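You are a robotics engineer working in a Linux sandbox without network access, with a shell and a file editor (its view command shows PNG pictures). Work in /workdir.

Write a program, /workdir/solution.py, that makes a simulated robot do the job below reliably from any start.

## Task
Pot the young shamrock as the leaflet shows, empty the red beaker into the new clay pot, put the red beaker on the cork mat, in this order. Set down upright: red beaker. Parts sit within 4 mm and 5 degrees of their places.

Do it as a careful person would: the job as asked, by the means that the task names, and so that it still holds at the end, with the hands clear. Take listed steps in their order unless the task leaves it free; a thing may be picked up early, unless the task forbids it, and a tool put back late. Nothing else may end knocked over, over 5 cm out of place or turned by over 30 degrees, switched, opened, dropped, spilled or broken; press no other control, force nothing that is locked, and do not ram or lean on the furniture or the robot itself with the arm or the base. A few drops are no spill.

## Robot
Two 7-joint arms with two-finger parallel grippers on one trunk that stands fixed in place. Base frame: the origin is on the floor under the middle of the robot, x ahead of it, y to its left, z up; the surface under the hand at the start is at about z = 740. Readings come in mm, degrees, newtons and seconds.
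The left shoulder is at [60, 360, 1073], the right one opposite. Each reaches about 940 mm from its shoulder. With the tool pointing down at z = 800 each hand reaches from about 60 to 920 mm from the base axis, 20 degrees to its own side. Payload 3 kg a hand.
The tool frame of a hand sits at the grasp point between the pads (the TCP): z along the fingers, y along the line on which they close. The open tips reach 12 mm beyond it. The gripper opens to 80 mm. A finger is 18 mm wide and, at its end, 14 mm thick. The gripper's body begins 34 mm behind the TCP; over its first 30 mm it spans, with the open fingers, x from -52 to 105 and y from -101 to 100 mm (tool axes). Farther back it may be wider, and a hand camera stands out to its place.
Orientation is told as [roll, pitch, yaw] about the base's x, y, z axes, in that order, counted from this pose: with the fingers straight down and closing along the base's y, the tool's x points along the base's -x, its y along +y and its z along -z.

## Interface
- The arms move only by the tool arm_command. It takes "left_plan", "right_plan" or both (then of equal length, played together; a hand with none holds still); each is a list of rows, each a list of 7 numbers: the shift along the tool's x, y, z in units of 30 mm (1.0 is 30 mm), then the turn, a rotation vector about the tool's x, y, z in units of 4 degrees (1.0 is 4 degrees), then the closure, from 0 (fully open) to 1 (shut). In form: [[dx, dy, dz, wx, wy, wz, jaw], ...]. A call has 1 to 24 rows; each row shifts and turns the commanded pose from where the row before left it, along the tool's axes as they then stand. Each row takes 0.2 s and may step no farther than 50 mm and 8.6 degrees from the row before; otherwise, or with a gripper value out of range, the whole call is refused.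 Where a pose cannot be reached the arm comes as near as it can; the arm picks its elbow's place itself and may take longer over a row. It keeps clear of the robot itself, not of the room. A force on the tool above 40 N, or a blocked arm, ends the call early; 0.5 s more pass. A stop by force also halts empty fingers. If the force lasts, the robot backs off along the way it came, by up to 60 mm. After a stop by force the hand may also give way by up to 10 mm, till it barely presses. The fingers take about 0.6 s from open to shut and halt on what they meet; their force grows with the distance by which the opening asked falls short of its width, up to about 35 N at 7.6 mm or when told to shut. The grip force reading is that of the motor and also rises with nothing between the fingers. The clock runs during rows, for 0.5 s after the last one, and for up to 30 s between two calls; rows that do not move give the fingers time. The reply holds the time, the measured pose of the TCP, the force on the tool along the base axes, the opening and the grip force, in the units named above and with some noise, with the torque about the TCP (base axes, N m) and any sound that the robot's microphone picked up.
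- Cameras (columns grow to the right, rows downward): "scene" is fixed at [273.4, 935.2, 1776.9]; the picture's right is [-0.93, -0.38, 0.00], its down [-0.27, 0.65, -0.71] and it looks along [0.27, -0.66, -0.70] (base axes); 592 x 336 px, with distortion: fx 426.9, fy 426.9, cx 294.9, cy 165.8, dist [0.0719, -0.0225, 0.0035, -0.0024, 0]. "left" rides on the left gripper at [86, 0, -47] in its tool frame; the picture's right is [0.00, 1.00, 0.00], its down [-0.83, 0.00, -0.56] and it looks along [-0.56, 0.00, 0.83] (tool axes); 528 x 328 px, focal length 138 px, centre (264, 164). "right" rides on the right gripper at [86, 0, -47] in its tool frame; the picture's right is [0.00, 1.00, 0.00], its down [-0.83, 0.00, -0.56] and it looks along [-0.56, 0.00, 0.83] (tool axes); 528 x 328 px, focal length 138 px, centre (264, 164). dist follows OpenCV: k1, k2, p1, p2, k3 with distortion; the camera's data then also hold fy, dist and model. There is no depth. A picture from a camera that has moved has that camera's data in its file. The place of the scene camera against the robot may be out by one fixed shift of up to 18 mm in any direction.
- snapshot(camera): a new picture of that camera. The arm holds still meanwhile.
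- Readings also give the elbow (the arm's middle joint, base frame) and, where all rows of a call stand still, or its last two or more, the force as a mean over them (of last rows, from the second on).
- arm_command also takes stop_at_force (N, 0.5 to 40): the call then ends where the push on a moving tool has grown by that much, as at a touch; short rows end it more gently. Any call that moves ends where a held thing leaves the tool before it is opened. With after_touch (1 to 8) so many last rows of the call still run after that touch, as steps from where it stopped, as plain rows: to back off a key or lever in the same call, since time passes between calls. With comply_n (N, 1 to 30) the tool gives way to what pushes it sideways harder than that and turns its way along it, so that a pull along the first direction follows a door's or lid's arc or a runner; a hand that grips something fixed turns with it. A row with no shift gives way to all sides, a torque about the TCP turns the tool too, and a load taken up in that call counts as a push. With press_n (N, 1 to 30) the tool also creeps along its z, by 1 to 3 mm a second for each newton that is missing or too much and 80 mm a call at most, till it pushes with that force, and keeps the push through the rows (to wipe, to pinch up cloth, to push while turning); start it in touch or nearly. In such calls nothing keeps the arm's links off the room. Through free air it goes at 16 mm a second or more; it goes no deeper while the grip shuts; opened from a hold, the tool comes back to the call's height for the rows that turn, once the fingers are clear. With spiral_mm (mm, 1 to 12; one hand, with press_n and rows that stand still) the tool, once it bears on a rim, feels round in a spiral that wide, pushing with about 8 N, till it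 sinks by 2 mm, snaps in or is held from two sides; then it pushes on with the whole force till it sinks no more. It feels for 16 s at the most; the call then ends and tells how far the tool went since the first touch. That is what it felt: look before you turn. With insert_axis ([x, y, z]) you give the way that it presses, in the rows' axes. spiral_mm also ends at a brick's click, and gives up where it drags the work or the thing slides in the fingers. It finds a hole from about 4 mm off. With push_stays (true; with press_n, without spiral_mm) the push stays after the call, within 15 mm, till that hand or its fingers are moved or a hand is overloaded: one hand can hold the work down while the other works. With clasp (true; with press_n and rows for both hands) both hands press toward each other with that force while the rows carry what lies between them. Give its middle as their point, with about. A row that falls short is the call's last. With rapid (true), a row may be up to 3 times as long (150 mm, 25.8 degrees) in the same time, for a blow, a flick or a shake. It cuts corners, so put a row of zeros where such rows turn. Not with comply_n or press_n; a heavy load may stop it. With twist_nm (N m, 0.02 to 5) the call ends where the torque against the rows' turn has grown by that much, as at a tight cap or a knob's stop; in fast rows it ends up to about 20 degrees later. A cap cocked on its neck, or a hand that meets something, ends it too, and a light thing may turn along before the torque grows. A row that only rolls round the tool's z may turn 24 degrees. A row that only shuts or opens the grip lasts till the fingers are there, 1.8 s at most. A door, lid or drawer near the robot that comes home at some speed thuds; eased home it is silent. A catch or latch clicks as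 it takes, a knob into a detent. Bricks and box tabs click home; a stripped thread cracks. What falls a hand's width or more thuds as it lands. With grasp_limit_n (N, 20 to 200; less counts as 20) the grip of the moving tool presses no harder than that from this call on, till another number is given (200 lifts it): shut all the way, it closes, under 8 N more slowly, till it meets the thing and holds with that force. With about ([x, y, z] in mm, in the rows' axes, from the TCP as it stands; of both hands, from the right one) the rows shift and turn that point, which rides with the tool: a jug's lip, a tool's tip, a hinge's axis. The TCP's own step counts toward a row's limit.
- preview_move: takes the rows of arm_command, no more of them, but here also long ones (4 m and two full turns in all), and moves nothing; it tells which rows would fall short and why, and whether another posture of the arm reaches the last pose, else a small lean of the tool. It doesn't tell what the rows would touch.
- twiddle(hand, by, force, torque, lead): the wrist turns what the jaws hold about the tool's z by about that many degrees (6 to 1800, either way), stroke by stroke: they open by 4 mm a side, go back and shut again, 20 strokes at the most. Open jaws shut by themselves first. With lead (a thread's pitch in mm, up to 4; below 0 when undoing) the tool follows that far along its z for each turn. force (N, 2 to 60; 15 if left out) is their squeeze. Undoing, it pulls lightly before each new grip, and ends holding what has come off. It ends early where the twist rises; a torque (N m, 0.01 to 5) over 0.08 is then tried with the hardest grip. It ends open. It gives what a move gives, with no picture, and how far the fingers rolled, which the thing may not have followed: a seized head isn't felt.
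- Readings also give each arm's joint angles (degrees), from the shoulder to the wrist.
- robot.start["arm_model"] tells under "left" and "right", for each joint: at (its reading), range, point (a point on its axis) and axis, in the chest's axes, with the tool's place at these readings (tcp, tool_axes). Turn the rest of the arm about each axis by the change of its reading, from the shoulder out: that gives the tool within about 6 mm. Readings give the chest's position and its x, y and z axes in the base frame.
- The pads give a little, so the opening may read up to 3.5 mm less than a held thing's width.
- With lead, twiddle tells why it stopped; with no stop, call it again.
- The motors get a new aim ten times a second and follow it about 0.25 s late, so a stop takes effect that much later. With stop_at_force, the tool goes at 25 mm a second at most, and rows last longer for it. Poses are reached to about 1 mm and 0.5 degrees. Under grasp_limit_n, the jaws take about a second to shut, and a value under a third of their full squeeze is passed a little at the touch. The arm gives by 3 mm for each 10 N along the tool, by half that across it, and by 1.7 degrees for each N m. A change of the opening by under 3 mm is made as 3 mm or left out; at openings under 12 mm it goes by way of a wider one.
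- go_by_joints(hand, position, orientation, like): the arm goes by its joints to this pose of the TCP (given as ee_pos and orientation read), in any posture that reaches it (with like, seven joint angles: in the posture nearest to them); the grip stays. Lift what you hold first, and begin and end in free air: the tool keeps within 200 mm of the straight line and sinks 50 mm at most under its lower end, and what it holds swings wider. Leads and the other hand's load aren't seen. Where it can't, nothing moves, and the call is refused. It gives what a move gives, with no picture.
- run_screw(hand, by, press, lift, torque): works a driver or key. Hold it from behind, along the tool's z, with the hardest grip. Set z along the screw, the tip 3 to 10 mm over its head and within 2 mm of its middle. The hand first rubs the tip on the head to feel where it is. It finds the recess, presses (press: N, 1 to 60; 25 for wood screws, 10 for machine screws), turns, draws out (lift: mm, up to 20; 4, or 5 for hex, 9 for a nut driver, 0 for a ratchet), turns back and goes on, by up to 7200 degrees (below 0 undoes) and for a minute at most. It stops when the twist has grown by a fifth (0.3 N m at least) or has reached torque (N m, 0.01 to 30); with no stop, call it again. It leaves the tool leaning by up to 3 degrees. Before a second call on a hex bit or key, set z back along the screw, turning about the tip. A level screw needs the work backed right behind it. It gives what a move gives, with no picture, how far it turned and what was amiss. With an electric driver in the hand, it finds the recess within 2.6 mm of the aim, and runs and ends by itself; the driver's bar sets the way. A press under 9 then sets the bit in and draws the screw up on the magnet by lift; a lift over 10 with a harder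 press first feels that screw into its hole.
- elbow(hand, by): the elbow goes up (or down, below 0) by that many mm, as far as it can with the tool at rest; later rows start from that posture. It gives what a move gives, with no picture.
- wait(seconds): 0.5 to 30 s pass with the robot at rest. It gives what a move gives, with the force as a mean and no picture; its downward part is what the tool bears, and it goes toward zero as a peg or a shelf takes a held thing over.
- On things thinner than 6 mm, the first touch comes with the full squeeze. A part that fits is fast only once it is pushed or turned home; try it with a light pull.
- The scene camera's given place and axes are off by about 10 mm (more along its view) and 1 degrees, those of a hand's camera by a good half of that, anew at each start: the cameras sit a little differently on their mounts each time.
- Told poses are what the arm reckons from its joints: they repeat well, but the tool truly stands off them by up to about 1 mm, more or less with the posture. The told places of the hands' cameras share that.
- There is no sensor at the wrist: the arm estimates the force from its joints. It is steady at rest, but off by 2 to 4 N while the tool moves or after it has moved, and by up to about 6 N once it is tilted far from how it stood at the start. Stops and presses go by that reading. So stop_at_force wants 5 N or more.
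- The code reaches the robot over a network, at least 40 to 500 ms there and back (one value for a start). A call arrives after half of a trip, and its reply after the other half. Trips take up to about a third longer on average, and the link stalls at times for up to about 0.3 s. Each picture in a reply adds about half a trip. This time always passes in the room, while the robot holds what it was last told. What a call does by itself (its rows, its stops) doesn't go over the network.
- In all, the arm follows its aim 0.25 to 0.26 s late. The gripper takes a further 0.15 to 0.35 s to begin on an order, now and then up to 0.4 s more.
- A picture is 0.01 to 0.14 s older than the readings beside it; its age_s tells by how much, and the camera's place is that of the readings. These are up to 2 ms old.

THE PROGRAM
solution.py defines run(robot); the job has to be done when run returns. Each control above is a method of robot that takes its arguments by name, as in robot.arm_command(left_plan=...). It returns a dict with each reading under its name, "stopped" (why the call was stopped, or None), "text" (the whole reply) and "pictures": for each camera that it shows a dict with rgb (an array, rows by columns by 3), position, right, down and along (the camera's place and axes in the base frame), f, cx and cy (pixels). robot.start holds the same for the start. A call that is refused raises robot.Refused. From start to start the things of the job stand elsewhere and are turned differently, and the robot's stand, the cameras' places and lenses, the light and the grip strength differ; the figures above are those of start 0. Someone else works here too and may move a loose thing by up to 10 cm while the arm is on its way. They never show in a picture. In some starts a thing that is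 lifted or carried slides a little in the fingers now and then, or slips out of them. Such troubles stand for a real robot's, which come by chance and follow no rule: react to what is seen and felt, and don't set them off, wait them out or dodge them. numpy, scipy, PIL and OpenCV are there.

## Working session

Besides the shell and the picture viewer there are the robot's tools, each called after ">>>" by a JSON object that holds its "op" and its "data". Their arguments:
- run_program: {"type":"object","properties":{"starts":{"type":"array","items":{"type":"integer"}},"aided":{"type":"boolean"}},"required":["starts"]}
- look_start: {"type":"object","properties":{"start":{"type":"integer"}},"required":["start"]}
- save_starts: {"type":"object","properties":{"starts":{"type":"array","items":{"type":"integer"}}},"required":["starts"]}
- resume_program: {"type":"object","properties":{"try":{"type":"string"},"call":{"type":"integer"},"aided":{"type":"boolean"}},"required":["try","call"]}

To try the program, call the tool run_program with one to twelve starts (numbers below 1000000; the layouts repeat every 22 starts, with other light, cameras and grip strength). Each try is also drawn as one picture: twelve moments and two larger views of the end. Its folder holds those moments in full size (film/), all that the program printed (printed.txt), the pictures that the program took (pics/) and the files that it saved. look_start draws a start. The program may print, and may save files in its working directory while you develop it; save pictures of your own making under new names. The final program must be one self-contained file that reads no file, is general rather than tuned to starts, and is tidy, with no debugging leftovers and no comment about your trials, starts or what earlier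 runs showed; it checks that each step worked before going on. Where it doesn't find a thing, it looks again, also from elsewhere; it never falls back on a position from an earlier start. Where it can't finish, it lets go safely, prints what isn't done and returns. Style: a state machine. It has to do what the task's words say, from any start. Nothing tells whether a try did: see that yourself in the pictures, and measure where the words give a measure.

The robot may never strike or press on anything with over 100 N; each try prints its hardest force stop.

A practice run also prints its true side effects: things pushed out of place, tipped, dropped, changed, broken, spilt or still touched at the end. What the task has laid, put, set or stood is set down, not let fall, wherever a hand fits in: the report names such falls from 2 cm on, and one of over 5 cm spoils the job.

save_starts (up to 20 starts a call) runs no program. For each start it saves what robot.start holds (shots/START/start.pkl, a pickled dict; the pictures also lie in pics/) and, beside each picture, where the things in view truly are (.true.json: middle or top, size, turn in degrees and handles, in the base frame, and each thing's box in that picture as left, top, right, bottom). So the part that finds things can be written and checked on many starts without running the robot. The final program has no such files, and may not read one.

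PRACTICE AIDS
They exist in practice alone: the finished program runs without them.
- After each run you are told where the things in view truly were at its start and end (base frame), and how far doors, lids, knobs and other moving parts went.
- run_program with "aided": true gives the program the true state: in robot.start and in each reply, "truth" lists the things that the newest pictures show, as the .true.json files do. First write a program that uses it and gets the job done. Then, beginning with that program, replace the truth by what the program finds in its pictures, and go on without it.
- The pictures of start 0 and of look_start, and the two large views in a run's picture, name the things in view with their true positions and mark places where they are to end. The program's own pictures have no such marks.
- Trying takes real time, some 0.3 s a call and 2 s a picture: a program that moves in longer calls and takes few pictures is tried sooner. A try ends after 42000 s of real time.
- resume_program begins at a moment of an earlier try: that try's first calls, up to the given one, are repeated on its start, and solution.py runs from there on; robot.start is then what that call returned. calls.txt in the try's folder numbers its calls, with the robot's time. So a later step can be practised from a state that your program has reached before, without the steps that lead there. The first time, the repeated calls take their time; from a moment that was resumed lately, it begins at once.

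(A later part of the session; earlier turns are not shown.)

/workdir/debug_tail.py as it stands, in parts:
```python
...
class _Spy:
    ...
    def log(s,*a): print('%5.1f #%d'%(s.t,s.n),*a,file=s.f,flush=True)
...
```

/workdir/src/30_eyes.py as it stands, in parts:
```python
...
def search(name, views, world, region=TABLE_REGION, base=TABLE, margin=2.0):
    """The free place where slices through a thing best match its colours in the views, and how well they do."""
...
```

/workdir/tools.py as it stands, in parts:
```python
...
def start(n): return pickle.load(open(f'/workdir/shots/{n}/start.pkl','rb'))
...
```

```bash
cd /workdir; python3 lg.py 068 150
```

```text
### 068_start14 sauR1 potL0 draL4 coiL5 beaR0* shaR2 labR3 beaR0 pour@194
#189 STOP stopped in row 1 (right hand): it sank and bears again, or is held from two sides; the com
END  sauc (1.7,-0.1) pot (-0.2,1.1) drai (-2.3,0.3) coir (-1.2,1.2) sham (-2.2,1.3) labe (1,0.9) beak (2,-0.1)
### 068_start15 sauR1 sauR1 potL0 draL0* draR2 coiL0* coiR3 shaR0 labL0 beaR0 pour@120
#30 MOVED saucer [ 16. -90. 1.] tilt 0 tcp [-76. 44. 142.] -> [-77. 45. 52.]
#31 confirm v12 saucer False s0.01/212 e(-16,90.4,-0.9)
#36 seek v14 saucer True e(0.2,-0.9,-0.9)
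#112 MOVED drainage [ 1. -3. -29.] tilt 0 tcp [ 2. -2. 13.] -> [ 2. -2. 13.]
#215 STOP stopped in row 1 (left hand): it sank and bears again, or is held from two sides; the comm
END  sauc (1.8,-0.5) pot (0.8,2.4) drai (2,1.8) coir (0.2,1.1) sham (0.2,1.1) labe (0.8,0.5) beak (-0.1,-1)
### 068_start16 sauR1 potL0 potR1 draL0* draR1 coiL3* coiR1 shaL1 shaR0 labR4 beaR0 pour@194
END  sauc (2.3,0.3) pot (1.3,0.2) drai (1.3,0.2) coir (2.1,2.3) sham (0.3,0.1) labe (-0.9,-0.1) beak (0.5,0.9)
### 068_start17 sauR1 potL0 draL2 coiL2 shaR2 beaL0* labL0 beaR0 pour@269
END  sauc (1.7,-1) pot (0.7,0) drai (-2.3,-1) coir (-2.3,-1) sham (-2.3,1) labe (-1.5,0.5) beak (-1.1,-1.7)
### 068_start18 sauR1 potR1 draL0* draR1 coiR6 shaR0 shaR0 shaR0 labR4 beaR0 pour@345
#64 set_down -> carry goal z752 (5.5,-1.3) z765 tilt8 x5
#167 confirm v49 shamrock False s0.54/98 e(0.2,0.5,0.0 y-0) x2
#174 watch v52 doubted {'shamrock'} x2
#174 seek v52 shamrock True e(-0.1,-1,0.0 y1) x2
#224 STOP stopped in row 1 (right hand): it sank and bears again, or is held from two sides; the com
END  sauc (1.3,1.6) pot (2,0.9) drai (-0.8,2.4) coir (0.7,3.8) sham (-0.7,3.8) labe (0.5,0.5) beak (-0.9,1.1)
### 068_start19 sauR1 potL0 draL1 coiL8 beaR0* shaR2 beaR0* labR4 beaL0 pour@346 beaR0
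#85 MOVED drainage [ 2. -4. -27.] tilt 0 tcp [ 1. 0. 13.] -> [ 1. 0. 13.]
#265 carry -> divert
END  sauc (1.5,-0.9) pot (0.4,0) drai (1.6,-3.9) coir (0.5,-2) sham (0.5,-1) labe (0,1.4) beak (0,0)
### 068_start20 staL6* sauL0 potL0 draL2 coiL1 coiL1 shaR0 shaR0 shaR0 shaR0 shaR0 shaR0 beaR0* labL4 beaR0 pour@134
#114 MOVED coir [-41. 49. 0.] tilt 0 tcp [ -1. 0. 147.] -> [ 0. 0. 57.]
#115 confirm v36 coir False s0.00/130 e(40.9,-48.4,-1)
#120 seek v38 coir True e(-0.6,0.4,-1)
#307 MOVED beaker [ 0. -3. 0.] tilt 0 tcp [ -2. -3. -12.] -> [ -2. -3. -13.]
#332 STOP stopped in row 1 (left hand): it sank and bears again, or is held from two sides; the comm
END  sauc (2.4,0.5) pot (1,0.4) drai (-1.2,0.9) coir (-1.7,-1.2) sham (0.1,2.4) labe (-0.3,0.3) beak (1,-0.2)
### 068_start21 sauR1 potL0 draL4 coiL7 shaR0 labL0 beaR0* beaR0 pour@345
#190 MOVED beaker [11. -5. 2.] tilt 5 tcp [ -0. -2. -12.] -> [ 0. -2. -13.] x2
#196 examine v60 beaker False s0.14/90 e(-11,33.4,-0.1)
#200 seek v62 beaker True e(0.4,-0.2,-0.1)
END  sauc (1.3,-1) pot (0.3,0) drai (0.2,-3) coir (-2.7,0) sham (-1.7,-1) labe (0.5,-0.5) beak (1.2,1.9)
```

View /workdir/runs/068_start20/film.png

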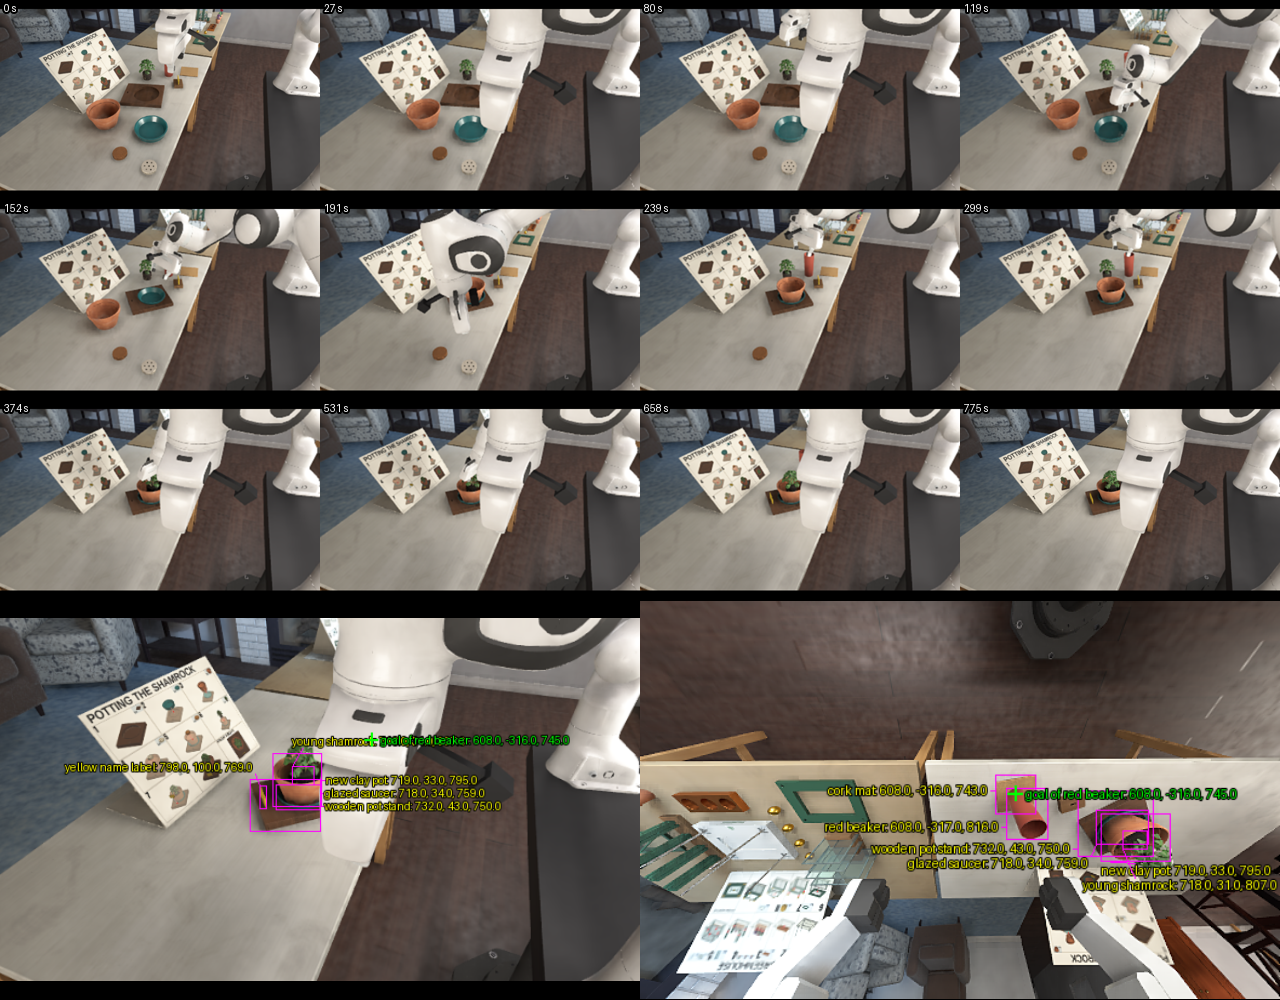

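```bash
cd /workdir; grep -n -A16 'choose == soil: beaker' runs/068_start21/log.txt | head -24 | cut -c1-190; echo; grep -A22 'choose == pot' runs/068_start18/log.txt | cut -c1-170; grep -h 'REL sauc' runs/068*/log.txt runs/052*/log.txt
```

```text
84:285.6 #163 choose == soil: beaker right grip0 cost4 ASIDE [580. 140. 740.] (8s cpu)
85-302.3 #167 confirm v50 beaker True s0.96/137 e(0.1,-0.5,-0.1) 
86-304.4 #169 confirm v51 beaker True s0.97/154 e(0.1,-0.2,-0.1) 
87-306.7 #171 confirm v52 beaker True s0.96/175 e(-0.0,-0.5,-0.1) 
88-308.8 #173 confirm v53 beaker True s0.94/204 e(-0.0,-0.4,-0.1) 
89-310.9 #175 confirm v54 beaker True s0.88/242 e(-0.3,-0.4,-0.1) 
90-313.1 #177 confirm v55 beaker True s0.88/250 e(-0.5,-0.6,-0.1) 
91-315.0 #179 confirm v56 beaker True s0.75/250 e(-0.5,-0.5,-0.1) 
92-316.8 #181 confirm v57 beaker True s0.84/159 e(-0.2,-0.6,-0.1) 
93-321.7 #185 weigh_up v58 True o53.6 priore(-0.8,-1.3,-1.5 t0/2) s0.99/157 e(0.1,-0.6,-0.3 t2/2) 
94-321.7 #185 grasp open 53.6 -> carry intool [ 0.8 -0.4  0.9] 
95-327.3 #187 weigh_up v59 True o53.6 priore(0.7,-0.4,-0.2) s0.90/159 e(0.8,-0.1,-0.3) 
96-332.4 #190    MOVED beaker [579.0, 140.0, 810.0] [11. -5.  2.] yaw 5.0 tilt 5 arm_command tcp [ -0.  -2. -12.] -> [  0.  -2. -13.]
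97-334.4 #191    MOVED beaker [590.0, 135.0, 812.0] [ -7. -24.  -2.] yaw -36.0 tilt 0 arm_command tcp [-11.   3. -15.] -> [-22. -40. -14.]
98-334.4 #191 REL beak g0 o53.6 t0 -0.3 -1.0 0.1 > -27.3 10.2 0.1
99-334.4 #191 set_down -> check goal z740 TRUEMISS (34.9,465.9) z740 tilt0 
100-343.4 #196 examine v60 beaker False s0.14/90 e(-11.0,33.4,-0.1) 
--
104:347.2 #200 choose == soil: beaker right grip0 cost6  (3s cpu)
105-361.2 #205 confirm v63 beaker True s0.99/138 e(0.5,-0.1,-0.1) 
106-363.3 #207 confirm v64 beaker True s1.00/154 e(0.4,-0.1,-0.1) 
107-365.4 #209 confirm v65 beaker True s0.99/176 e(0.3,0.1,-0.1) 
108-367.5 #211 confirm v66 beaker True s0.99/203 e(0.3,0.1,-0.1) 
109-369.6 #213 confirm v67 beaker True s1.00/242 e(0.0,-0.1,-0.1) 

 98.6 #49 choose == pot: pot right grip1 cost7  (0s cpu)
102.0 #51 confirm v19 pot True s0.72/243 e(1.5,1.5,-0.3) 
104.2 #53 confirm v20 pot True s0.63/242 e(1.2,1.5,-0.3) 
106.5 #55 confirm v21 pot True s0.72/246 e(0.7,1.3,-0.3) 
112.2 #59 weigh_up v22 True o8.1 priore(4.2,4.9,8.5 t1/9) s0.51/223 e(0.9,0.5,2.4 t7/9) 
112.2 #59 grasp open 8.1 -> carry intool [2.5 8.5 9.2] 
116.7 #61 weigh_up v23 True o8.1 priore(6.7,1.9,8.1 t0/8) s0.39/229 e(4.2,-2.1,2.8 t4/8) 
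116.7 #61 confirm v23 saucer True s0.97/122 e(0.7,0.2,0.1) 
121.4 #63    STOP arm_command stopped in row 10 (right hand): the force on the tool changed by as much as was asked; the
123.0 #64 set_down -> carry goal z752 TRUEMISS (5.5,-1.3) z765 tilt8 
124.2 #66 weigh_up v24 True o8.1 priore(5.7,2.1,7.8 t0/8) s0.34/232 e(3.8,-2.4,4.2 t4/8) 
124.2 #66 confirm v24 saucer True s0.96/116 e(0.6,0.3,0.1) 
128.8 #68    STOP arm_command stopped in row 9 (right hand): the force on the tool changed by as much as was asked; the 
130.4 #69 set_down -> carry goal z752 TRUEMISS (6.1,-2.1) z764 tilt9 
131.7 #71 weigh_up v25 True o8.1 priore(5.7,2.7,8.1 t0/8) s0.38/227 e(3.9,-0.8,4.7 t3/8) 
131.7 #71 confirm v25 saucer True s0.97/116 e(0.7,0.4,0.1) 
136.0 #73    STOP arm_command stopped in row 9 (right hand): the force on the tool changed by as much as was asked; the 
137.6 #74 set_down -> carry goal z752 TRUEMISS (6.9,-1.4) z765 tilt9 
138.8 #76 weigh_up v26 True o8.1 priore(6.0,2.6,8.2 t0/8) s0.33/228 e(4.3,-1.0,4.5 t3/8) 
138.8 #76 confirm v26 saucer True s0.97/116 e(0.9,0.6,0.1) 
143.0 #78    STOP arm_command stopped in row 8 (right hand): the force on the tool changed by as much as was asked; the 
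144.6 #79 set_down -> carry goal z752 TRUEMISS (6.1,-2.1) z766 tilt8 
145.8 #81 weigh_up v27 True o8.1 priore(6.6,2.2,7.9 t0/8) s0.39/229 e(4.7,-1.8,3.7 t4/8) 
105.0 #45 REL sauc g1 o6.9 t1 -0.1 -0.7 -0.1 > 0.5 -1.5 -15.1
111.1 #52 REL sauc g1 o6.8 t1 1.3 2.3 0.9 > 0.7 1.5 -11.1
 79.7 #42 REL sauc g1 o6.9 t1 2.2 -2.0 0.9 > 2.4 -0.6 -16.1
 85.6 #45 REL sauc g1 o5.2 t1 1.0 -0.6 0.9 > 1.7 -1.4 -14.1
 95.1 #47 REL sauc g1 o5.3 t0 1.8 -0.2 -1.1 > 1.8 -0.2 -14.1
 91.3 #45 REL sauc g1 o6.8 t0 0.2 -1.2 -0.1 > -0.3 -2.0 -13.1
140.1 #62 REL sauc g0 o6.2 t0 0.9 -0.6 0.9 > 2.0 1.1 -19.1
 92.7 #50 REL sauc g1 o6.8 t0 1.5 0.5 -0.1 > 1.5 0.5 -14.1
103.6 #45 REL sauc g1 o5.0 t0 0.8 -0.4 0.9 > 0.1 0.3 -12.1
 99.1 #52 REL sauc g1 o6.7 t1 -0.9 -0.1 0.9 > -0.1 -0.7 -16.1
145.4 #67 REL sauc g1 o6.3 t1 0.3 -2.2 -2.1 > 0.3 -2.2 -15.1
 94.2 #45 REL sauc g1 o7.2 t0 -0.1 0.8 0.9 > 0.5 0.0 -15.1
 79.0 #44 REL sauc g1 o5.3 t0 -0.6 0.9 -1.1 > -0.6 0.9 -15.1
```

```bash
cd /workdir; awk '/choose == shamrock/{p=1} /choose == label/{p=0} p' runs/068_start20/log.txt | grep -E 'REL|examine|judge|grasp' | cut -c1-170; awk '/choose == shamrock/{p=1} /choose == label/{p=0} p' runs/068_start18/log.txt | cut -c1-150
```

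```text
327.5 #160 grasp open 34.7 -> carry intool [ 1.9 -3.   0.8] 
344.5 #169 REL sham g0 o34.7 t2 0.4 -0.0 1.0 > 0.2 -1.0 0.0
350.1 #171 examine v54 shamrock True 0.83 e(-1.6,-0.1,0.0 y1) 
350.1 #171 judge shamrock TRUEMISS (0.8,3.2) z784 tilt0 todo 4  
375.9 #186 grasp open 34.4 -> carry intool [-0.3 -3.5  0.6] 
386.7 #193 REL sham g0 o34.4 t3 0.1 -3.1 1.0 > 0.1 -3.1 0.0
391.9 #195 examine v61 shamrock True 0.90 e(-2.0,0.7,0.0 y1) 
391.9 #195 judge shamrock TRUEMISS (-0.7,4.5) z784 tilt0 todo 4  
411.7 #207 grasp open 29.1 -> carry intool [-0.4 -3.6  1.1] 
422.5 #214 REL sham g0 o29.1 t7 -0.1 -0.9 2.0 > 1.1 -0.2 0.0
427.8 #216 examine v68 shamrock True 0.89 e(-2.1,0.1,0.0 y0) 
427.8 #216 judge shamrock TRUEMISS (1.5,2.5) z784 tilt0 todo 4  
447.7 #228 grasp open 33.2 -> carry intool [-0.2 -2.9  1. ] 
463.0 #235 REL sham g0 o33.2 t4 -0.4 0.4 1.0 > 0.6 0.1 0.0
468.3 #237 examine v75 shamrock True 0.89 e(-1.6,0.3,0.0 y0) 
468.3 #237 judge shamrock TRUEMISS (1.5,2.5) z784 tilt0 todo 4  
487.9 #249 grasp open 34.4 -> carry intool [ 0.8 -3.8  0.7] 
498.4 #256 REL sham g0 o34.4 t4 0.7 -0.1 1.0 > 0.7 -0.1 0.0
503.6 #258 examine v82 shamrock True 0.95 e(-2.1,0.2,0.0 y1) 
503.6 #258 judge shamrock TRUEMISS (1.5,2.5) z784 tilt0 todo 4  
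523.3 #270 grasp open 32.9 -> carry intool [ 0.2 -4.3  0.7] 
534.2 #277 REL sham g0 o32.9 t5 -0.8 -3.7 2.0 > -0.4 -1.8 0.0
539.5 #279 examine v89 shamrock True 0.95 e(-1.2,-0.0,0.0 y0) 
539.5 #279 judge shamrock TRUEMISS (-0.6,3.1) z784 tilt0 todo 3  
315.2 #165 choose == shamrock: shamrock right grip0 cost4  (0s cpu)
319.0 #167 confirm v49 shamrock False s0.54/98 e(0.2,0.5,0.0 y-0) 
319.0 #167 approach -> recover 
329.5 #172 find v51 shamrock True 0.51 s0.51/110 e(0.2,0.1,0.0 y8) 
332.1 #174 watch v52 doubted {'shamrock'} 
332.1 #174 examine v52 shamrock True 0.95 e(-0.1,-1.0,0.0 y1) 
332.1 #174 seek v52 shamrock True e(-0.1,-1.0,0.0 y1) 
332.1 #174 judge shamrock TRUEMISS (180.0,-191.4) z740 tilt0 todo 4  
332.1 #174 choose == shamrock: shamrock right grip0 cost4  (0s cpu)
339.8 #177 confirm v53 shamrock False s0.54/98 e(0.4,0.3,0.0 y1) 
339.8 #177 approach -> recover 
350.3 #182 find v55 shamrock True 0.51 s0.49/110 e(-0.0,0.1,0.0 y8) 
352.9 #184 watch v56 doubted {'shamrock'} 
352.9 #184 examine v56 shamrock True 0.96 e(-0.1,-1.2,0.0 y1) 
352.9 #184 seek v56 shamrock True e(-0.1,-1.2,0.0 y1) 
352.9 #184 judge shamrock TRUEMISS (180.0,-191.4) z740 tilt0 todo 4  
352.9 #184 choose == shamrock: shamrock right grip0 cost4  (0s cpu)
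360.7 #187 confirm v57 shamrock True s0.55/99 e(0.4,-0.5,0.0 y1) 
362.6 #189 confirm v58 shamrock True s0.60/102 e(0.3,-0.1,0.0 y1) 
364.9 #191 confirm v59 shamrock True s0.59/112 e(0.5,0.1,0.0 y1) 
367.2 #193 confirm v60 shamrock True s0.61/127 e(0.6,-0.1,0.0 y1) 
374.0 #197 weigh_up v61 True o34.7 priore(-1.0,-3.0,-0.2 y7 t0/3) s0.37/125 e(-0.7,-1.1,-0.2 y7 t0/3) 
374.0 #197 grasp open 34.7 -> carry intool [ 1.2 -3.7  2.5] 
380.2 #199 weigh_up v62 True o34.7 priore(-2.2,2.1,1.4 y7 t0/3) s0.53/125 e(-0.1,1.5,1.4 y7 t1/3) 
380.2 #199 confirm v62 pot True s0.82/188 e(2.2,0.6,-0.8) 
391.8 #204 REL sham g0 o34.7 t3 1.7 -2.7 1.0 > 0.9 -0.6 -0.0
391.8 #204 set_down -> check goal z784 TRUEMISS (-0.7,3.8) z784 tilt0 
394.2 #206 confirm v63 stand True s0.94/149 e(1.6,0.7,0.1 y0) 
394.2 #206 examine v63 shamrock True 0.96 e(0.0,1.6,0.0 y-0) 
394.2 #206 judge shamrock TRUEMISS (-0.7,3.8) z784 tilt0 todo 3  
```

```bash
cd /workdir; cat > /tmp/st1.py <<'E'
import re,glob,sys,numpy as np,collections
R=collections.defaultdict(list)
for f in sum([sorted(glob.glob('/workdir/runs/%s*/log.txt'%p)) for p in sys.argv[1:]],[]):
    step=None; state=''
    for l in open(f):
        m=re.search(r'choose == ([\w ]+): ([\w ]+?) (left|right)',l)
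        if m: step,name=m[1],m[2]; state='pick' ; aside='ASIDE' in l; continue
        if 'grasp open' in l: state='carry'
        if 'set_down' in l and 'check' in l: state='check'
        m=re.search(r'(confirm|examine) v\d+ ([\w ]+?) True (?:s?([\d.]+)\S*) e\(([-\d.]+),([-\d.]+),([-\d.]+)',l)
        if m and step: R[(m[1][:4],state,m[2],name if m[2]!=name else '')].append([float(m[k]) for k in (4,5,3)])
        m=re.search(r'weigh_up v\d+ True o\S+ priore\(([-\d.]+),([-\d.]+).*? s([\d.]+)/\d+ e\(([-\d.]+),([-\d.]+)',l)
        if m and state=='carry': R[('held',state,name,'')].append([float(m[k]) for k in ((4,5,3) if float(m[3])>.55 else (1,2,3))])
        m=re.search(r'REL (\w+) g\d+ o\S+ t\d+ (\S+) (\S+) \S+ > (\S+) (\S+)',l)
        if m and not aside: R[('rel0','',name,'')].append([float(m[2]),float(m[3]),0]); R[('shift','',name,'')].append([float(m[4])-float(m[2]),float(m[5])-float(m[3]),0])
for k in sorted(R):
    a=np.array(R[k]); d=np.hypot(a[:,0],a[:,1])
    if len(a)>2: print('%-50s n%3d mean %5.1f %5.1f rms %.1f %.1f max %.1f sup %.2f/%.2f'%(' '.join(k),len(a),*a[:,:2].mean(0),*np.sqrt((a[:,:2]**2).mean(0)),d.max(),np.median(a[:,2]),a[:,2].min()))
E
python3 /tmp/st1.py 052 068; grep -h END runs/052*/log.txt | cut -c1-220; grep -h survey runs/068*/log.txt | cut -c1-400 | sed 's/-0.0/0/g'
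```

```text
conf carry mat beaker                              n  5 mean  -0.5  -0.5 rms 0.7 0.8 max 1.4 sup 0.00/0.00
conf carry pot beaker                              n  3 mean   1.6  -2.0 rms 2.1 2.5 max 4.0 sup 0.68/0.59
conf carry pot coir disc                           n 16 mean   0.8  -0.3 rms 1.6 1.9 max 6.8 sup 0.85/0.34
conf carry pot drainage disc                       n 17 mean  -0.1  -0.4 rms 0.7 0.8 max 1.7 sup 0.86/0.64
conf carry pot shamrock                            n 31 mean  -0.2  -0.4 rms 0.9 0.8 max 2.3 sup 0.82/0.64
conf carry saucer pot                              n 19 mean   0.4   0.1 rms 0.8 0.6 max 1.5 sup 1.00/0.80
conf carry stand label                             n 13 mean  -0.1  -0.4 rms 0.7 0.7 max 1.9 sup 1.00/0.76
conf carry stand saucer                            n 16 mean   0.2  -0.4 rms 1.1 0.9 max 2.9 sup 0.94/0.78
conf check mat beaker                              n 12 mean   0.4  -0.2 rms 0.9 0.7 max 1.8 sup 0.97/0.86
conf check stand coir disc                         n 13 mean  -0.1  -0.3 rms 0.8 0.8 max 1.6 sup 0.98/0.84
conf check stand drainage disc                     n 13 mean  -0.2  -0.5 rms 0.7 0.9 max 2.4 sup 1.00/0.83
conf check stand label                             n 13 mean   0.1  -0.1 rms 0.7 0.5 max 1.5 sup 1.00/0.99
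conf check stand pot                               n 14 mean   0.2  -0.2 rms 0.6 0.8 max 1.8 sup 0.98/0.95
conf check stand saucer                            n 13 mean   0.1  -0.4 rms 0.8 0.8 max 2.2 sup 1.00/0.94
conf check stand shamrock                          n 23 mean  -0.4  -0.2 rms 0.9 0.6 max 1.7 sup 0.99/0.92
conf pick beaker                                   n240 mean  -0.6  -0.2 rms 0.9 0.8 max 2.7 sup 0.92/0.00
conf pick coir disc                                n 48 mean   0.4   0.0 rms 0.8 1.2 max 3.6 sup 1.00/0.53
conf pick drainage disc                            n 57 mean  -0.2  -0.4 rms 1.5 1.4 max 3.7 sup 0.89/0.66
conf pick label                                    n 39 mean   0.4  -0.1 rms 1.3 0.5 max 3.4 sup 0.99/0.47
conf pick pot                                      n 43 mean   0.3   0.0 rms 0.6 0.8 max 2.1 sup 0.75/0.62
conf pick saucer                                   n 39 mean   0.9  -0.1 rms 1.2 0.8 max 3.0 sup 0.92/0.60
conf pick shamrock                                 n 96 mean  -0.5  -0.4 rms 1.1 0.9 max 3.6 sup 0.64/0.22
conf pick stand                                    n  6 mean   1.3  -1.2 rms 2.0 1.5 max 3.8 sup 0.79/0.75
exam check beaker                                  n 29 mean   0.5  -0.1 rms 0.8 0.7 max 2.2 sup 0.86/0.65
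exam check coir disc                               n 16 mean   0.2  -0.2 rms 0.6 1.0 max 2.3 sup 0.99/0.74
exam check drainage disc                           n 19 mean  -0.0  -0.2 rms 0.7 0.9 max 1.8 sup 0.85/0.78
exam check label                                   n 13 mean   0.1  -0.1 rms 0.5 0.8 max 1.8 sup 1.00/0.88
exam check pot                                     n 14 mean   0.5  -0.1 rms 1.2 0.8 max 2.3 sup 0.76/0.56
exam check saucer                                  n 13 mean   0.4  -0.6 rms 0.9 0.9 max 2.2 sup 1.00/0.89
exam check shamrock                                n 24 mean  -1.3  -0.3 rms 1.6 1.1 max 3.1 sup 0.95/0.83
exam pick shamrock saucer                          n 10 mean  -0.7   1.1 rms 0.7 1.4 max 2.0 sup 0.96/0.95
held carry beaker                                  n 82 mean  -0.0  -0.1 rms 1.0 0.9 max 2.9 sup 0.90/0.00
held carry coir disc                               n 30 mean  -0.1   0.1 rms 0.7 1.1 max 3.2 sup 0.94/0.59
held carry drainage disc                           n 24 mean   0.2  -0.4 rms 0.9 1.2 max 2.7 sup 0.94/0.00
held carry label                                   n 13 mean   0.1  -0.5 rms 1.1 0.9 max 2.4 sup 0.91/0.80
held carry pot                                     n 19 mean   1.9   0.6 rms 3.5 1.5 max 7.1 sup 0.73/0.33
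held carry saucer                                  n 16 mean   0.3   0.2 rms 1.1 1.0 max 2.9 sup 0.81/0.71
held carry shamrock                                n 32 mean  -0.3  -0.3 rms 1.9 2.0 max 5.1 sup 0.57/0.31
rel0  beaker                                       n 23 mean   0.2  -0.0 rms 1.2 0.7 max 2.3 sup 0.00/0.00
rel0  coir disc                                    n 13 mean   0.1  -0.5 rms 1.3 1.0 max 2.8 sup 0.00/0.00
rel0  drainage disc                                n 13 mean   0.8  -0.1 rms 1.4 0.7 max 2.4 sup 0.00/0.00
rel0  label                                        n 13 mean  -0.3   0.1 rms 0.9 0.5 max 1.9 sup 0.00/0.00
rel0  pot                                          n 14 mean   0.3   0.1 rms 0.9 0.8 max 2.3 sup 0.00/0.00
rel0  saucer                                       n 13 mean   0.6  -0.3 rms 1.1 1.2 max 3.0 sup 0.00/0.00
rel0  shamrock                                     n 23 mean   0.8  -0.5 rms 2.0 1.8 max 5.2 sup 0.00/0.00
shift  beaker                                      n 23 mean  -0.8  -0.5 rms 2.1 2.5 max 15.2 sup 0.00/0.00
shift  coir disc                                   n 13 mean   0.1  -0.4 rms 0.6 1.4 max 3.0 sup 0.00/0.00
shift  drainage disc                               n 13 mean  -0.1  -0.5 rms 0.7 1.7 max 4.5 sup 0.00/0.00
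shift  label                                       n 13 mean   0.1  -0.0 rms 0.3 0.2 max 1.1 sup 0.00/0.00
shift  pot                                         n 14 mean   0.0   0.3 rms 0.4 0.7 max 1.5 sup 0.00/0.00
shift  saucer                                      n 13 mean   0.2  -0.1 rms 0.6 0.8 max 2.0 sup 0.00/0.00
shift  shamrock                                    n 23 mean   0.1  -0.0 rms 0.5 0.9 max 2.2 sup 0.00/0.00
737.3 #333 END todo [] [] sauc (0.2,-0.2) z746 tilt0 pot (0.2,-0.2) z752 tilt0 drai (0.5,0.8) z759 tilt0 coir (-1.4,1.4) z771 tilt0 sham (-1.4,1.4) z784 tilt0 labe (-0.5,-0.1) z747 tilt0 beak (0.3,-3.0) z746 tilt0
1022.1 #613 END todo ['soil', 'beaker'] [] sauc (0.8,0.1) z746 tilt0 pot (1.8,-0.1) z752 tilt0 drai (-0.2,0.3) z759 tilt0 coir (1.8,-0.1) z771 tilt0 sham (0.6,-0.9) z784 tilt0 labe (-0.2,0.2) z747 tilt0 beak (-364.1,-82.
586.5 #278 END todo [] [] sauc (-1.7,-0.5) z746 tilt0 pot (-0.3,-0.4) z752 tilt0 drai (-0.3,1.0) z759 tilt0 coir (-0.3,1.0) z771 tilt0 sham (-1.0,0.2) z784 tilt0 labe (-0.6,0.5) z747 tilt0 beak (-0.9,-0.5) z746 tilt0
555.6 #275 END todo [] [] sauc (0.5,0.1) z746 tilt0 pot (-0.5,0.3) z752 tilt0 drai (-1.1,2.4) z759 tilt0 coir (-0.1,2.2) z771 tilt0 sham (0.0,3.2) z784 tilt0 labe (-0.6,0.5) z747 tilt0 beak (0.0,0.0) z746 tilt0
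611.6 #389 END todo [] [] sauc (0.5,-1.0) z746 tilt0 pot (-3.5,-3.1) z752 tilt0 drai (-6.4,-4.2) z759 tilt0 coir (0.6,-4.0) z771 tilt0 sham (-5.5,-2.2) z784 tilt0 labe (1.1,-0.5) z747 tilt0 beak (0.4,-2.2) z746 tilt0
302.0 #149 END todo ['saucer', 'pot', 'drainage disc', 'coir disc', 'shamrock', 'label', 'soil', 'beaker'] [] sauc (4.8,190.3) z740 tilt0 pot (212.6,200.6) z740 tilt0 drai (96.2,323.6) z740 tilt0 coir (263.9,336.4) z740 
 65.4 #26 survey sauce(0.5,-0.5,0.1) pote(0.0,-0.8,-0.3) beake(0.3,-0.4,-0.1) stane(0.1,-0.8,0.1 y0) mate(1.0,-1.4,-0.5 y0) shame(-0.1,-0.6,0.0 y0) bloce(0.2,-0.9,0.5) labee(0.2,-0.9,-0.3 y0) coire(1.3,-0.2,-1.0) draie(0.2,-1.0,-0.5) mounts [[1.9, 2.5, -0.2], [2.6, 0.6, -1.8]] 
 60.2 #26 survey sauce(0.0,0.4,0.1) pote(0.7,0.0,-0.3) beake(0.4,-2.5,-0.1) stane(0.2,-1.2,0.1 y0) mate(-0.2,-1.7,-0.5 y0) shame(0.0,-3.5,0.0 y-1) bloce(0,-1.1,0.5) labee(0,-1.1,-0.3 y0) coire(0.4,0.8,-1.0) draie(0.9,0.2,-0.5) mounts [[-4.0, -4.8, -6.0], [0.1, -0.2, -7.9]] 
 53.9 #26 survey sauce(-0.1,0.1,0.1) pote(0.1,-0.2,-0.3) beake(-0.1,0.2,-0.1) stane(-0.3,0.0,0.1 y-1) mate(-0.4,0.2,-0.5 y-0) shame(1.0,0.6,0.0 y-1) bloce(-0.3,0.1,0.5) labee(-0.3,0.1,-0.3 y0) coire(0.3,0.2,-1.0) draie(-0.1,1.0,-0.5) mounts [[0.9, 5.5, 7.3], [1.3, 2.3, -3.1]] 
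 52.6 #26 survey sauce(0.1,0.8,0.1) pote(0.2,1.0,-0.3) beake(-0.1,0.5,-0.1) stane(-0.2,0.5,0.1 y0) mate(0.5,0.3,-0.5 y1) shame(-0.7,0.0,0.0 y0) bloce(0.2,-0.3,0.5) labee(0.2,-0.3,-0.3 y1) coire(0.6,-0.1,-1.0) draie(-0.1,1.0,-0.5) mounts [[-1.5, 1.2, 5.1], [-2.2, 0.5, 11.3]] 
 55.8 #26 survey sauce(0.3,0.0,0.1) pote(0.4,0.5,-0.3) beake(0.9,0.5,-0.1) stane(1.4,0.1,0.1 y0) mate(1.4,0,-0.5 y0) shame(0.1,-1.0,0.0 y-0) bloce(0.9,0.4,0.5) labee(0.9,0.4,-0.3 y-0) coire(-0.1,0.5,-1.0) draie(-0.1,0.1,-0.5) mounts [[2.5, -1.2, 7.0], [0.5, -2.2, -2.0]] 
 57.7 #26 survey sauce(-0.4,0.1,0.1) pote(-0.3,-0.1,-0.3) beake(0.1,0.1,-0.1) stane(0.0,-0.1,0.1 y-0) mate(0.4,-0.1,-0.5 y-0) shame(-0.3,-0.6,0.0 y-1) bloce(-0.5,0,0.5) labee(-0.5,0,-0.3 y0) coire(0.3,0,-1.0) draie(0.1,0,-0.5) mounts [[-0.5, 1.6, 4.0], [-1.9, 6.3, -2.5]] 
 59.6 #26 survey sauce(0.4,1.1,0.1) pote(-0.4,-0.3,-0.3) beake(0.3,-0.5,-0.1) stane(-0.2,-0.1,0.1 y-0) mate(0.3,-0.4,-0.5 y-0) shame(-1.1,-1.7,0.0 y0) bloce(-0.4,0.5,0.5) labee(-0.4,0.5,-0.3 y0) coire(-0.1,0.6,-1.0) draie(-0.7,0,-0.5) mounts [[-2.6, -4.8, 13.2], [-2.8, -4.0, 9.6]] 
 58.5 #29 survey sauce(1.1,-0.8,0.1) pote(1.5,0.0,-0.3) beake(0.6,-0.6,-0.1) stane(0.4,-1.0,0.1 y-0) mate(1.7,-0.8,-0.5 y0) shame(0.0,0.7,0.0 y0) bloce(0.3,0,0.5) labee(0.3,0,-0.3 y-0) coire(0.9,-0.5,-1.0) draie(0,0.1,-0.5) mounts [[0.4, 0.7, 5.4], [-5.1, -0.9, -3.4]] 
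```

```bash
cd /workdir; ls -t /tmp/*.py | head -40 | xargs -n1 basename | tr '\n' ' '; echo; cat /tmp/e3.py; echo ------; cat /tmp/k1.py | head -30; echo -----; cat mkresume.py; echo ----; cat runs/068_start21/calls.txt | sed -n '186,193p' | cut -c1-200; du -sh runs; df -h /workdir | tail -1
```

```text
st1.py pl1.py e.py p6.py p5.py x_p.py t.py line.py x_l.py top.py p4.py p1.py keep.py st8h.py p3.py p2.py st11h.py cr3.py x_watch.py st11.py a1.py cr2.py cr.py q.py x_pour.py st6.py e5.py e4.py e3.py x_rel3.py x_rel2.py lay.py sum.py x_rel.py m1.py k2.py k1.py h4.py h3.py h2.py 
# offline evaluation of single-view fits on saved views
import sys,glob,pickle,collections; sys.path.insert(0,'/workdir')
exec(open('/workdir/show.py').read().split("if __name__")[0])
def truepose(v,n):
    t=v.truth.get(n)
    if not t or t['tilt']>1: return None
    P=v.world[n]; yaw=t['yaw'] if n in('stand','mat','label') else 0
    if n in('stand','mat'): per=180 if n=='stand' else 90; yaw=yaw_of(P)+(yaw-yaw_of(P)+per/2)%per-per/2
    return upright(*t['centre'][:2],P[2,3],yaw)
def cases(runs,names):
    rng=np.random.default_rng(0)
    for r in runs:
        for f in sorted(glob.glob('/workdir/runs/%s/v*.pkl'%r))[10:]:
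            v=vload(r,f[-7:-4])
            for n in names:
                if n not in v.world or n in v.load: continue
                T=truepose(v,n)
                if T is None or np.linalg.norm(place_of(T-v.world[n]))>8 or np.linalg.norm(place_of(T)-v.eye)>330: continue
                if unit(place_of(T)-v.eye)@v.told[:3,2]<.8: continue
                yield r,int(f[-7:-4]),v,n,T,shifted(T,rng.normal(0,1.5,3)*(1,1,0))
def evaluate(runs,names,verbose=0):
    E=collections.defaultdict(list)
    for r,i,v,n,T,P in cases(runs,names):
        res=measure(n,v,v.world.without(*v.load).moved(n,P))
        if res.count<FEW: continue
        e=np.linalg.norm(place_of(res.pose-T)); E[n].append((e,res.support))
        if verbose and (e>verbose and res.support>SURE): print(r,i,n,np.round(place_of(res.pose-T)[:2],1),'%.2f/%d'%(res.support,res.count),'eye',np.round(v.eye-place_of(T)),list(v.load))
    for n,a in E.items():
        a=np.array(a); ok=a[:,1]>SURE; print(n,len(a),'sure',ok.sum(),'rms %.2f'%np.sqrt(np.mean(a[ok,0]**2)),'p90 %.2f max %.2f'%(np.percentile(a[ok,0],90),a[ok,0].max()),'sup %.2f'%a[:,1].mean())
if __name__=='__main__':
    evaluate([d.split('/')[-1] for d in sorted(glob.glob('/workdir/runs/%s*'%sys.argv[1]))],[ALIAS[x] for x in sys.argv[2].split(',')],float(sys.argv[3]) if len(sys.argv)>3 else 0)
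------
exec(open('/workdir/show.py').read().split("if __name__")[0])
import lib0
class R0: pass
RD=dict(lib0.MODEL); RD.setdefault('chest position',[0,0,1072.9]); RD.setdefault('chest axes',np.eye(3).tolist())
ARMS={s:Arm(None,s,RD) for s in ('left','right')}
def setarm(a,tool,q=None):
    if q is None: q=a.chain.solve(tool[None])[0][0]
    RD[a.side+'_ee_pos']=place_of(tool); RD[a.side+'_orientation']=Rotation.from_matrix(tool[:3,:3]@POINTING_DOWN).as_euler('xyz',degrees=True); RD[a.side+'_joint angles']=np.degrees(q)
if __name__=='__main__':
    print(np.degrees(ARMS['left'].chain.low),np.degrees(ARMS['left'].chain.high))
    for run,ii in (('044_start1',(24,25,28,31,32,33)),('044_start2',(31,32,34,35,36,37)),('044_start5',(32,33)),('044_start7',(15,))):
        for i in ii:
            v=vload(run,i); a=ARMS[v.side]; q,s=a.chain.solve(v.tool[None]); P,pts,_=a.chain.forward(q)
            print(run,i,v.side,place_of(v.tool).round(),np.degrees(q[0]).round(),s.round(1),'wrist dist',np.linalg.norm(pts[0,5]-pts[0,1]).round())
-----
# mkresume.py run view first_todo -> prints tail that restores the job's state
import sys,pickle,glob,lib0
run,i,first=sys.argv[1],int(sys.argv[2]),sys.argv[3]; cams={}
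for k in range(1,i+1):
    d=pickle.load(open('/workdir/runs/%s/v%03d.pkl'%(run,k),'rb')); cams[d['side']]=(d['mount'],d['white'])
    if k==11: g=d['world']
for k in range(i+1,200):
    if all(c[1] is not None for c in cams.values()): break
    e=pickle.load(open('/workdir/runs/%s/v%03d.pkl'%(run,k),'rb'))
    if cams[e['side']][1] is None: cams[e['side']]=(e['mount'],e['white'])
st=dict(cams={k:(m.tolist(),w.tolist()) for k,(m,w) in cams.items()},world={k:p.tolist() for k,p in d['world'].items()},g={k:p.tolist() for k,p in g.items()},side=d['side'],truth=d['truth'])
print('STATE=%r\nFIRST=%r\nMODEL=%r'%(st,first,lib0.MODEL))
print('''
_J=Job.__init__
def _init(self,robot):
    robot.start.setdefault('arm_model',MODEL); robot.start.setdefault('chest position',[0,0,1072.9]); robot.start.setdefault('chest axes',np.eye(3).tolist())
    _J(self,robot); robot.T.update(STATE['truth'])
    if 'left_ee_pos' not in self.readings: self.readings.update(robot.wait(seconds=.5))
    for a in self.arms:
        self.cameras[a].mount,self.cameras[a].white=map(np.array,STATE['cams'][a.side])
        if a.side==STATE['side']: self.arm=a
    self.world=World({k:np.array(p) for k,p in STATE['world'].items()}); self.todo=self.todo[self.todo.index(FIRST):]
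    self.ground=cv2.convexHull(np.vstack([apply(np.array(p),SHAPES[n].skin)[:,:2] for n,p in STATE['g'].items()]).astype(np.float32))
    self.survey=lambda:self.choose
Job.__init__=_init
''')
----
186 327.3 s arm_command
187 327.4 s snapshot
188 328.7 s arm_command
189 331.1 s arm_command
190 332.4 s arm_command
191 334.4 s arm_command
192 337.5 s arm_command
193 340.5 s go_by_joints
3.0G	runs
/dev/vda        252G  4.5G   77G   6% /
```

```bash
cd /workdir; cat > solution.py <<'E'
import numpy as np
from PIL import Image
def run(robot):
    def show(tag,r):
        t=[t for t in r.get('truth') or [] if t['name']=='red beaker']
        print(tag,r.get('right_ee_pos'),r.get('right_opening'),r.get('right_grasp_force'),r.get('right_contact_force'),[(x['centre'],x['tilt'],x['yaw']) for x in t],r.get('stopped'))
    show('start',robot.start); print(robot.start['right_orientation'])
    show('snap',robot.snapshot(camera='right'))
    show('wait',robot.wait(seconds=.5))
    for o in (58,64,70,80):
        show('open%d'%o,robot.arm_command(right_plan=[[0]*6+[1-o/80]])); robot.snapshot(camera='right')
    show('wait',robot.wait(seconds=1.))
    for k in range(3):
        show('back',robot.arm_command(right_plan=[[0,0,-.25,0,0,0,0]]*2)); robot.snapshot(camera='right')
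E
```

```text
(no output)
```

>>> {"op": "resume_program", "data": {"try": "068_start21", "call": 189, "aided": true}}

```text
start 21: the program ran to its end; ended at 343 s after 17 calls; force stops 0; side effects: none; picture: runs/069_start21/film.png
truly, at the start (base frame, mm): wooden pot stand middle [764.0, -71.0, 750.0], turned -89.0 degrees; yellow name label middle [631.0, -218.0, 769.0], turned -63.0 degrees; glazed saucer middle [657.0, 156.0, 753.0], turned -86.0 degrees; new clay pot middle [839.0, 196.0, 783.0], turned -105.0 degrees; drainage disc middle [592.0, 296.0, 746.0], turned 154.0 degrees; coir disc middle [905.0, 375.0, 747.0], turned -97.0 degrees; young shamrock middle [779.0, -325.0, 763.0], turned -88.0 degrees; red beaker middle [744.0, -236.0, 810.0], turned -176.0 degrees; cork mat top [597.0, -356.0, 745.0], turned 6.0 degrees
truly, at the end (base frame, mm): wooden pot stand middle [764.0, -71.0, 750.0], turned -89.0 degrees; yellow name label middle [676.0, -73.0, 769.0], turned -89.0 degrees; glazed saucer middle [779.0, -72.0, 759.0], turned -130.0 degrees; new clay pot middle [780.0, -71.0, 795.0], turned -122.0 degrees; drainage disc middle [777.0, -71.0, 765.0], turned -85.0 degrees; coir disc middle [780.0, -68.0, 777.0], turned -128.0 degrees; young shamrock middle [779.0, -70.0, 807.0], turned -84.0 degrees; red beaker middle [579.0, 140.0, 810.0], turned -145.0 degrees; cork mat top [597.0, -356.0, 745.0], turned 6.0 degrees; fourth young leaf tuft middle [756.0, -56.0, 879.0], turned to -0.0 degrees (shut -45.0, open 60.0); third young leaf tuft middle [784.0, -44.0, 882.0], turned to 0.0 degrees (shut -45.0, open 60.0); fifth young leaf tuft middle [759.0, -87.0, 878.0], turned to -0.6 degrees (shut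 -45.0, open 60.0); second young leaf tuft middle [806.0, -66.0, 878.0], turned to -0.6 degrees (shut -45.0, open 60.0); first young leaf tuft middle [790.0, -96.0, 874.0], turned to -0.7 degrees (shut -45.0, open 60.0); little label block middle [631.0, -218.0, 750.0], turned -63.0 degrees
truly, parts that move: third young leaf tuft turns from -45 (shut) to 60 (open) degrees: 0 at the start, 0 to 0 on the way, 0 at the end; fourth young leaf tuft turns from -45 (shut) to 60 (open) degrees: 0 at the start, 0 to 0 on the way, -0 at the end; second young leaf tuft turns from -45 (shut) to 60 (open) degrees: 0 at the start, -18 to 0 on the way, -0.6 at the end; fifth young leaf tuft turns from -45 (shut) to 60 (open) degrees: 0 at the start, -28.8 to 0 on the way, -0.6 at the end; first young leaf tuft turns from -45 (shut) to 60 (open) degrees: 0 at the start, -1 to 0 on the way, -0.7 at the end
start [579.0, 138.2, 798.1] 53.6 35.1 [-1.0, 0.7, 4.0] [([579.0, 140.0, 810.0], 0, -146.0)] None
[13.0, 88.4, -91.5]
snap None None None None [([579.0, 140.0, 810.0], 0, -146.0)] None
wait [579.0, 138.2, 798.1] 53.6 36.2 [-0.9, 0.8, 3.8] [([579.0, 140.0, 810.0], 0, -146.0)] None
open58 [579.9, 138.0, 797.4] 57.7 0.4 [0.3, 0.6, 3.5] [([580.0, 139.0, 810.0], 0, -145.0)] None
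open64 [579.2, 138.2, 796.0] 63.5 0.1 [-0.1, 1.9, 1.0] [([579.0, 140.0, 810.0], 0, -145.0)] None
open70 [579.2, 138.2, 796.0] 69.8 0.0 [-0.2, 1.8, 1.1] [([579.0, 140.0, 810.0], 0, -145.0)] None
open80 [579.2, 138.2, 796.0] 79.7 0.0 [-0.1, 1.8, 1.1] [([579.0, 140.0, 810.0], 0, -145.0)] None
wait [579.3, 138.2, 796.0] 79.7 0.1 [-0.1, 1.8, 1.1] [([579.0, 140.0, 810.0], 0, -145.0)] None
back [575.3, 123.7, 796.7] 79.7 0.1 [0.7, 2.3, -0.3] [([579.0, 140.0, 810.0], 0, -145.0)] None
back [571.3, 109.2, 797.9] 79.7 0.0 [-0.4, 1.8, -1.2] [([579.0, 140.0, 810.0], 0, -145.0)] None
back [568.4, 94.5, 798.0] 79.7 0.0 [0.7, 2.7, -0.1] [([579.0, 140.0, 810.0], 0, -145.0)] None
```

```bash
cd /workdir; sed -i 's/for o in (58,64,70,80)/for o in (80,)/; /show(.wait.,robot.wait(seconds=.5))/d' solution.py; cat solution.py | sed -n 7,10p
```

```text
    show('start',robot.start); print(robot.start['right_orientation'])
    show('snap',robot.snapshot(camera='right'))
    for o in (80,):
        show('open%d'%o,robot.arm_command(right_plan=[[0]*6+[1-o/80]])); robot.snapshot(camera='right')
```

>>> {"op": "resume_program", "data": {"try": "068_start21", "call": 190, "aided": true}}

```text
start 21: the program ran to its end; ended at 339 s after 10 calls; force stops 0; side effects: none; picture: runs/070_start21/film.png
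truly, at the start (base frame, mm): wooden pot stand middle [764.0, -71.0, 750.0], turned -89.0 degrees; yellow name label middle [631.0, -218.0, 769.0], turned -63.0 degrees; glazed saucer middle [657.0, 156.0, 753.0], turned -86.0 degrees; new clay pot middle [839.0, 196.0, 783.0], turned -105.0 degrees; drainage disc middle [592.0, 296.0, 746.0], turned 154.0 degrees; coir disc middle [905.0, 375.0, 747.0], turned -97.0 degrees; young shamrock middle [779.0, -325.0, 763.0], turned -88.0 degrees; red beaker middle [744.0, -236.0, 810.0], turned -176.0 degrees; cork mat top [597.0, -356.0, 745.0], turned 6.0 degrees
truly, at the end (base frame, mm): wooden pot stand middle [764.0, -71.0, 750.0], turned -89.0 degrees; yellow name label middle [676.0, -73.0, 769.0], turned -89.0 degrees; glazed saucer middle [779.0, -72.0, 759.0], turned -130.0 degrees; new clay pot middle [780.0, -71.0, 795.0], turned -122.0 degrees; drainage disc middle [777.0, -71.0, 765.0], turned -85.0 degrees; coir disc middle [780.0, -68.0, 777.0], turned -128.0 degrees; young shamrock middle [779.0, -70.0, 807.0], turned -84.0 degrees; red beaker middle [584.0, 113.0, 810.0], turned -177.0 degrees; cork mat top [597.0, -356.0, 745.0], turned 6.0 degrees; fourth young leaf tuft middle [756.0, -56.0, 879.0], turned to -0.0 degrees (shut -45.0, open 60.0); third young leaf tuft middle [784.0, -44.0, 882.0], turned to 0.0 degrees (shut -45.0, open 60.0); fifth young leaf tuft middle [759.0, -87.0, 878.0], turned to -0.6 degrees (shut -45.0, open 60.0); second young leaf tuft middle [806.0, -66.0, 878.0], turned to -0.6 degrees (shut -45.0, open 60.0); first young leaf tuft middle [790.0, -96.0, 874.0], turned to -0.7 degrees (shut -45.0, open 60.0); little label block middle [631.0, -218.0, 750.0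], turned -63.0 degrees
truly, parts that move: fourth young leaf tuft turns from -45 (shut) to 60 (open) degrees: -0 at the start, -0 to -0 on the way, -0 at the end; third young leaf tuft turns from -45 (shut) to 60 (open) degrees: 0 at the start, 0 to 0 on the way, 0 at the end; fifth young leaf tuft turns from -45 (shut) to 60 (open) degrees: -0.6 at the start, -0.6 to -0.6 on the way, -0.6 at the end; second young leaf tuft turns from -45 (shut) to 60 (open) degrees: -0.6 at the start, -0.6 to -0.6 on the way, -0.6 at the end; first young leaf tuft turns from -45 (shut) to 60 (open) degrees: -0.7 at the start, -0.7 to -0.7 on the way, -0.7 at the end
start [579.3, 138.2, 796.7] 79.7 0.0 [-0.7, 1.6, 3.2] [([590.0, 135.0, 812.0], 5, -141.0)] None
[20.0, 88.4, -84.5]
snap None None None None [([590.0, 135.0, 812.0], 5, -141.0)] None
open80 [579.2, 138.2, 796.6] 79.7 0.0 [-0.6, 0.9, 0.3] [([585.0, 136.0, 810.0], 0, -139.0)] None
wait [579.2, 138.2, 796.6] 79.7 0.1 [-0.6, 0.9, 0.2] [([585.0, 136.0, 810.0], 0, -139.0)] None
back [575.5, 123.8, 797.0] 79.7 0.1 [0.4, 1.9, 0.3] [([588.0, 128.0, 810.0], 0, -157.0)] None
back [571.9, 109.7, 797.7] 79.7 0.7 [1.2, 1.8, 0.4] [([585.0, 118.0, 810.0], 0, -170.0)] None
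back [568.2, 95.0, 798.2] 79.7 0.0 [0.1, 1.9, 0.2] [([584.0, 113.0, 810.0], 0, -177.0)] None
```

```bash
cd /workdir; ls runs/070_start21/pics runs/069_start21/pics | grep -v json | tr '\n' ' '; python3 - <<'E'
import cv2,glob,numpy as np
a=[cv2.imread(f) for f in sorted(glob.glob('/workdir/runs/070_start21/pics/*right.png'))]
b=[cv2.imread(f) for f in sorted(glob.glob('/workdir/runs/069_start21/pics/*right.png'))]
print(len(a),len(b))
c=lambda i:cv2.resize(i[100:328,130:400],None,fx=1.5,fy=1.5,interpolation=cv2.INTER_CUBIC)
cv2.imwrite('/workdir/tmp/a.png',np.vstack([np.hstack([c(i) for i in a[-5:-2]]),np.hstack([c(i) for i in b[-5:-2]])]))
E
```

```text
runs/069_start21/pics: 225_right.png 228_right.png 230_right.png 232_right.png 234_right.png 237_right.png 239_right.png 241_right.png  runs/070_start21/pics: 226_right.png 228_right.png 231_right.png 233_right.png 235_right.png 5 8
```

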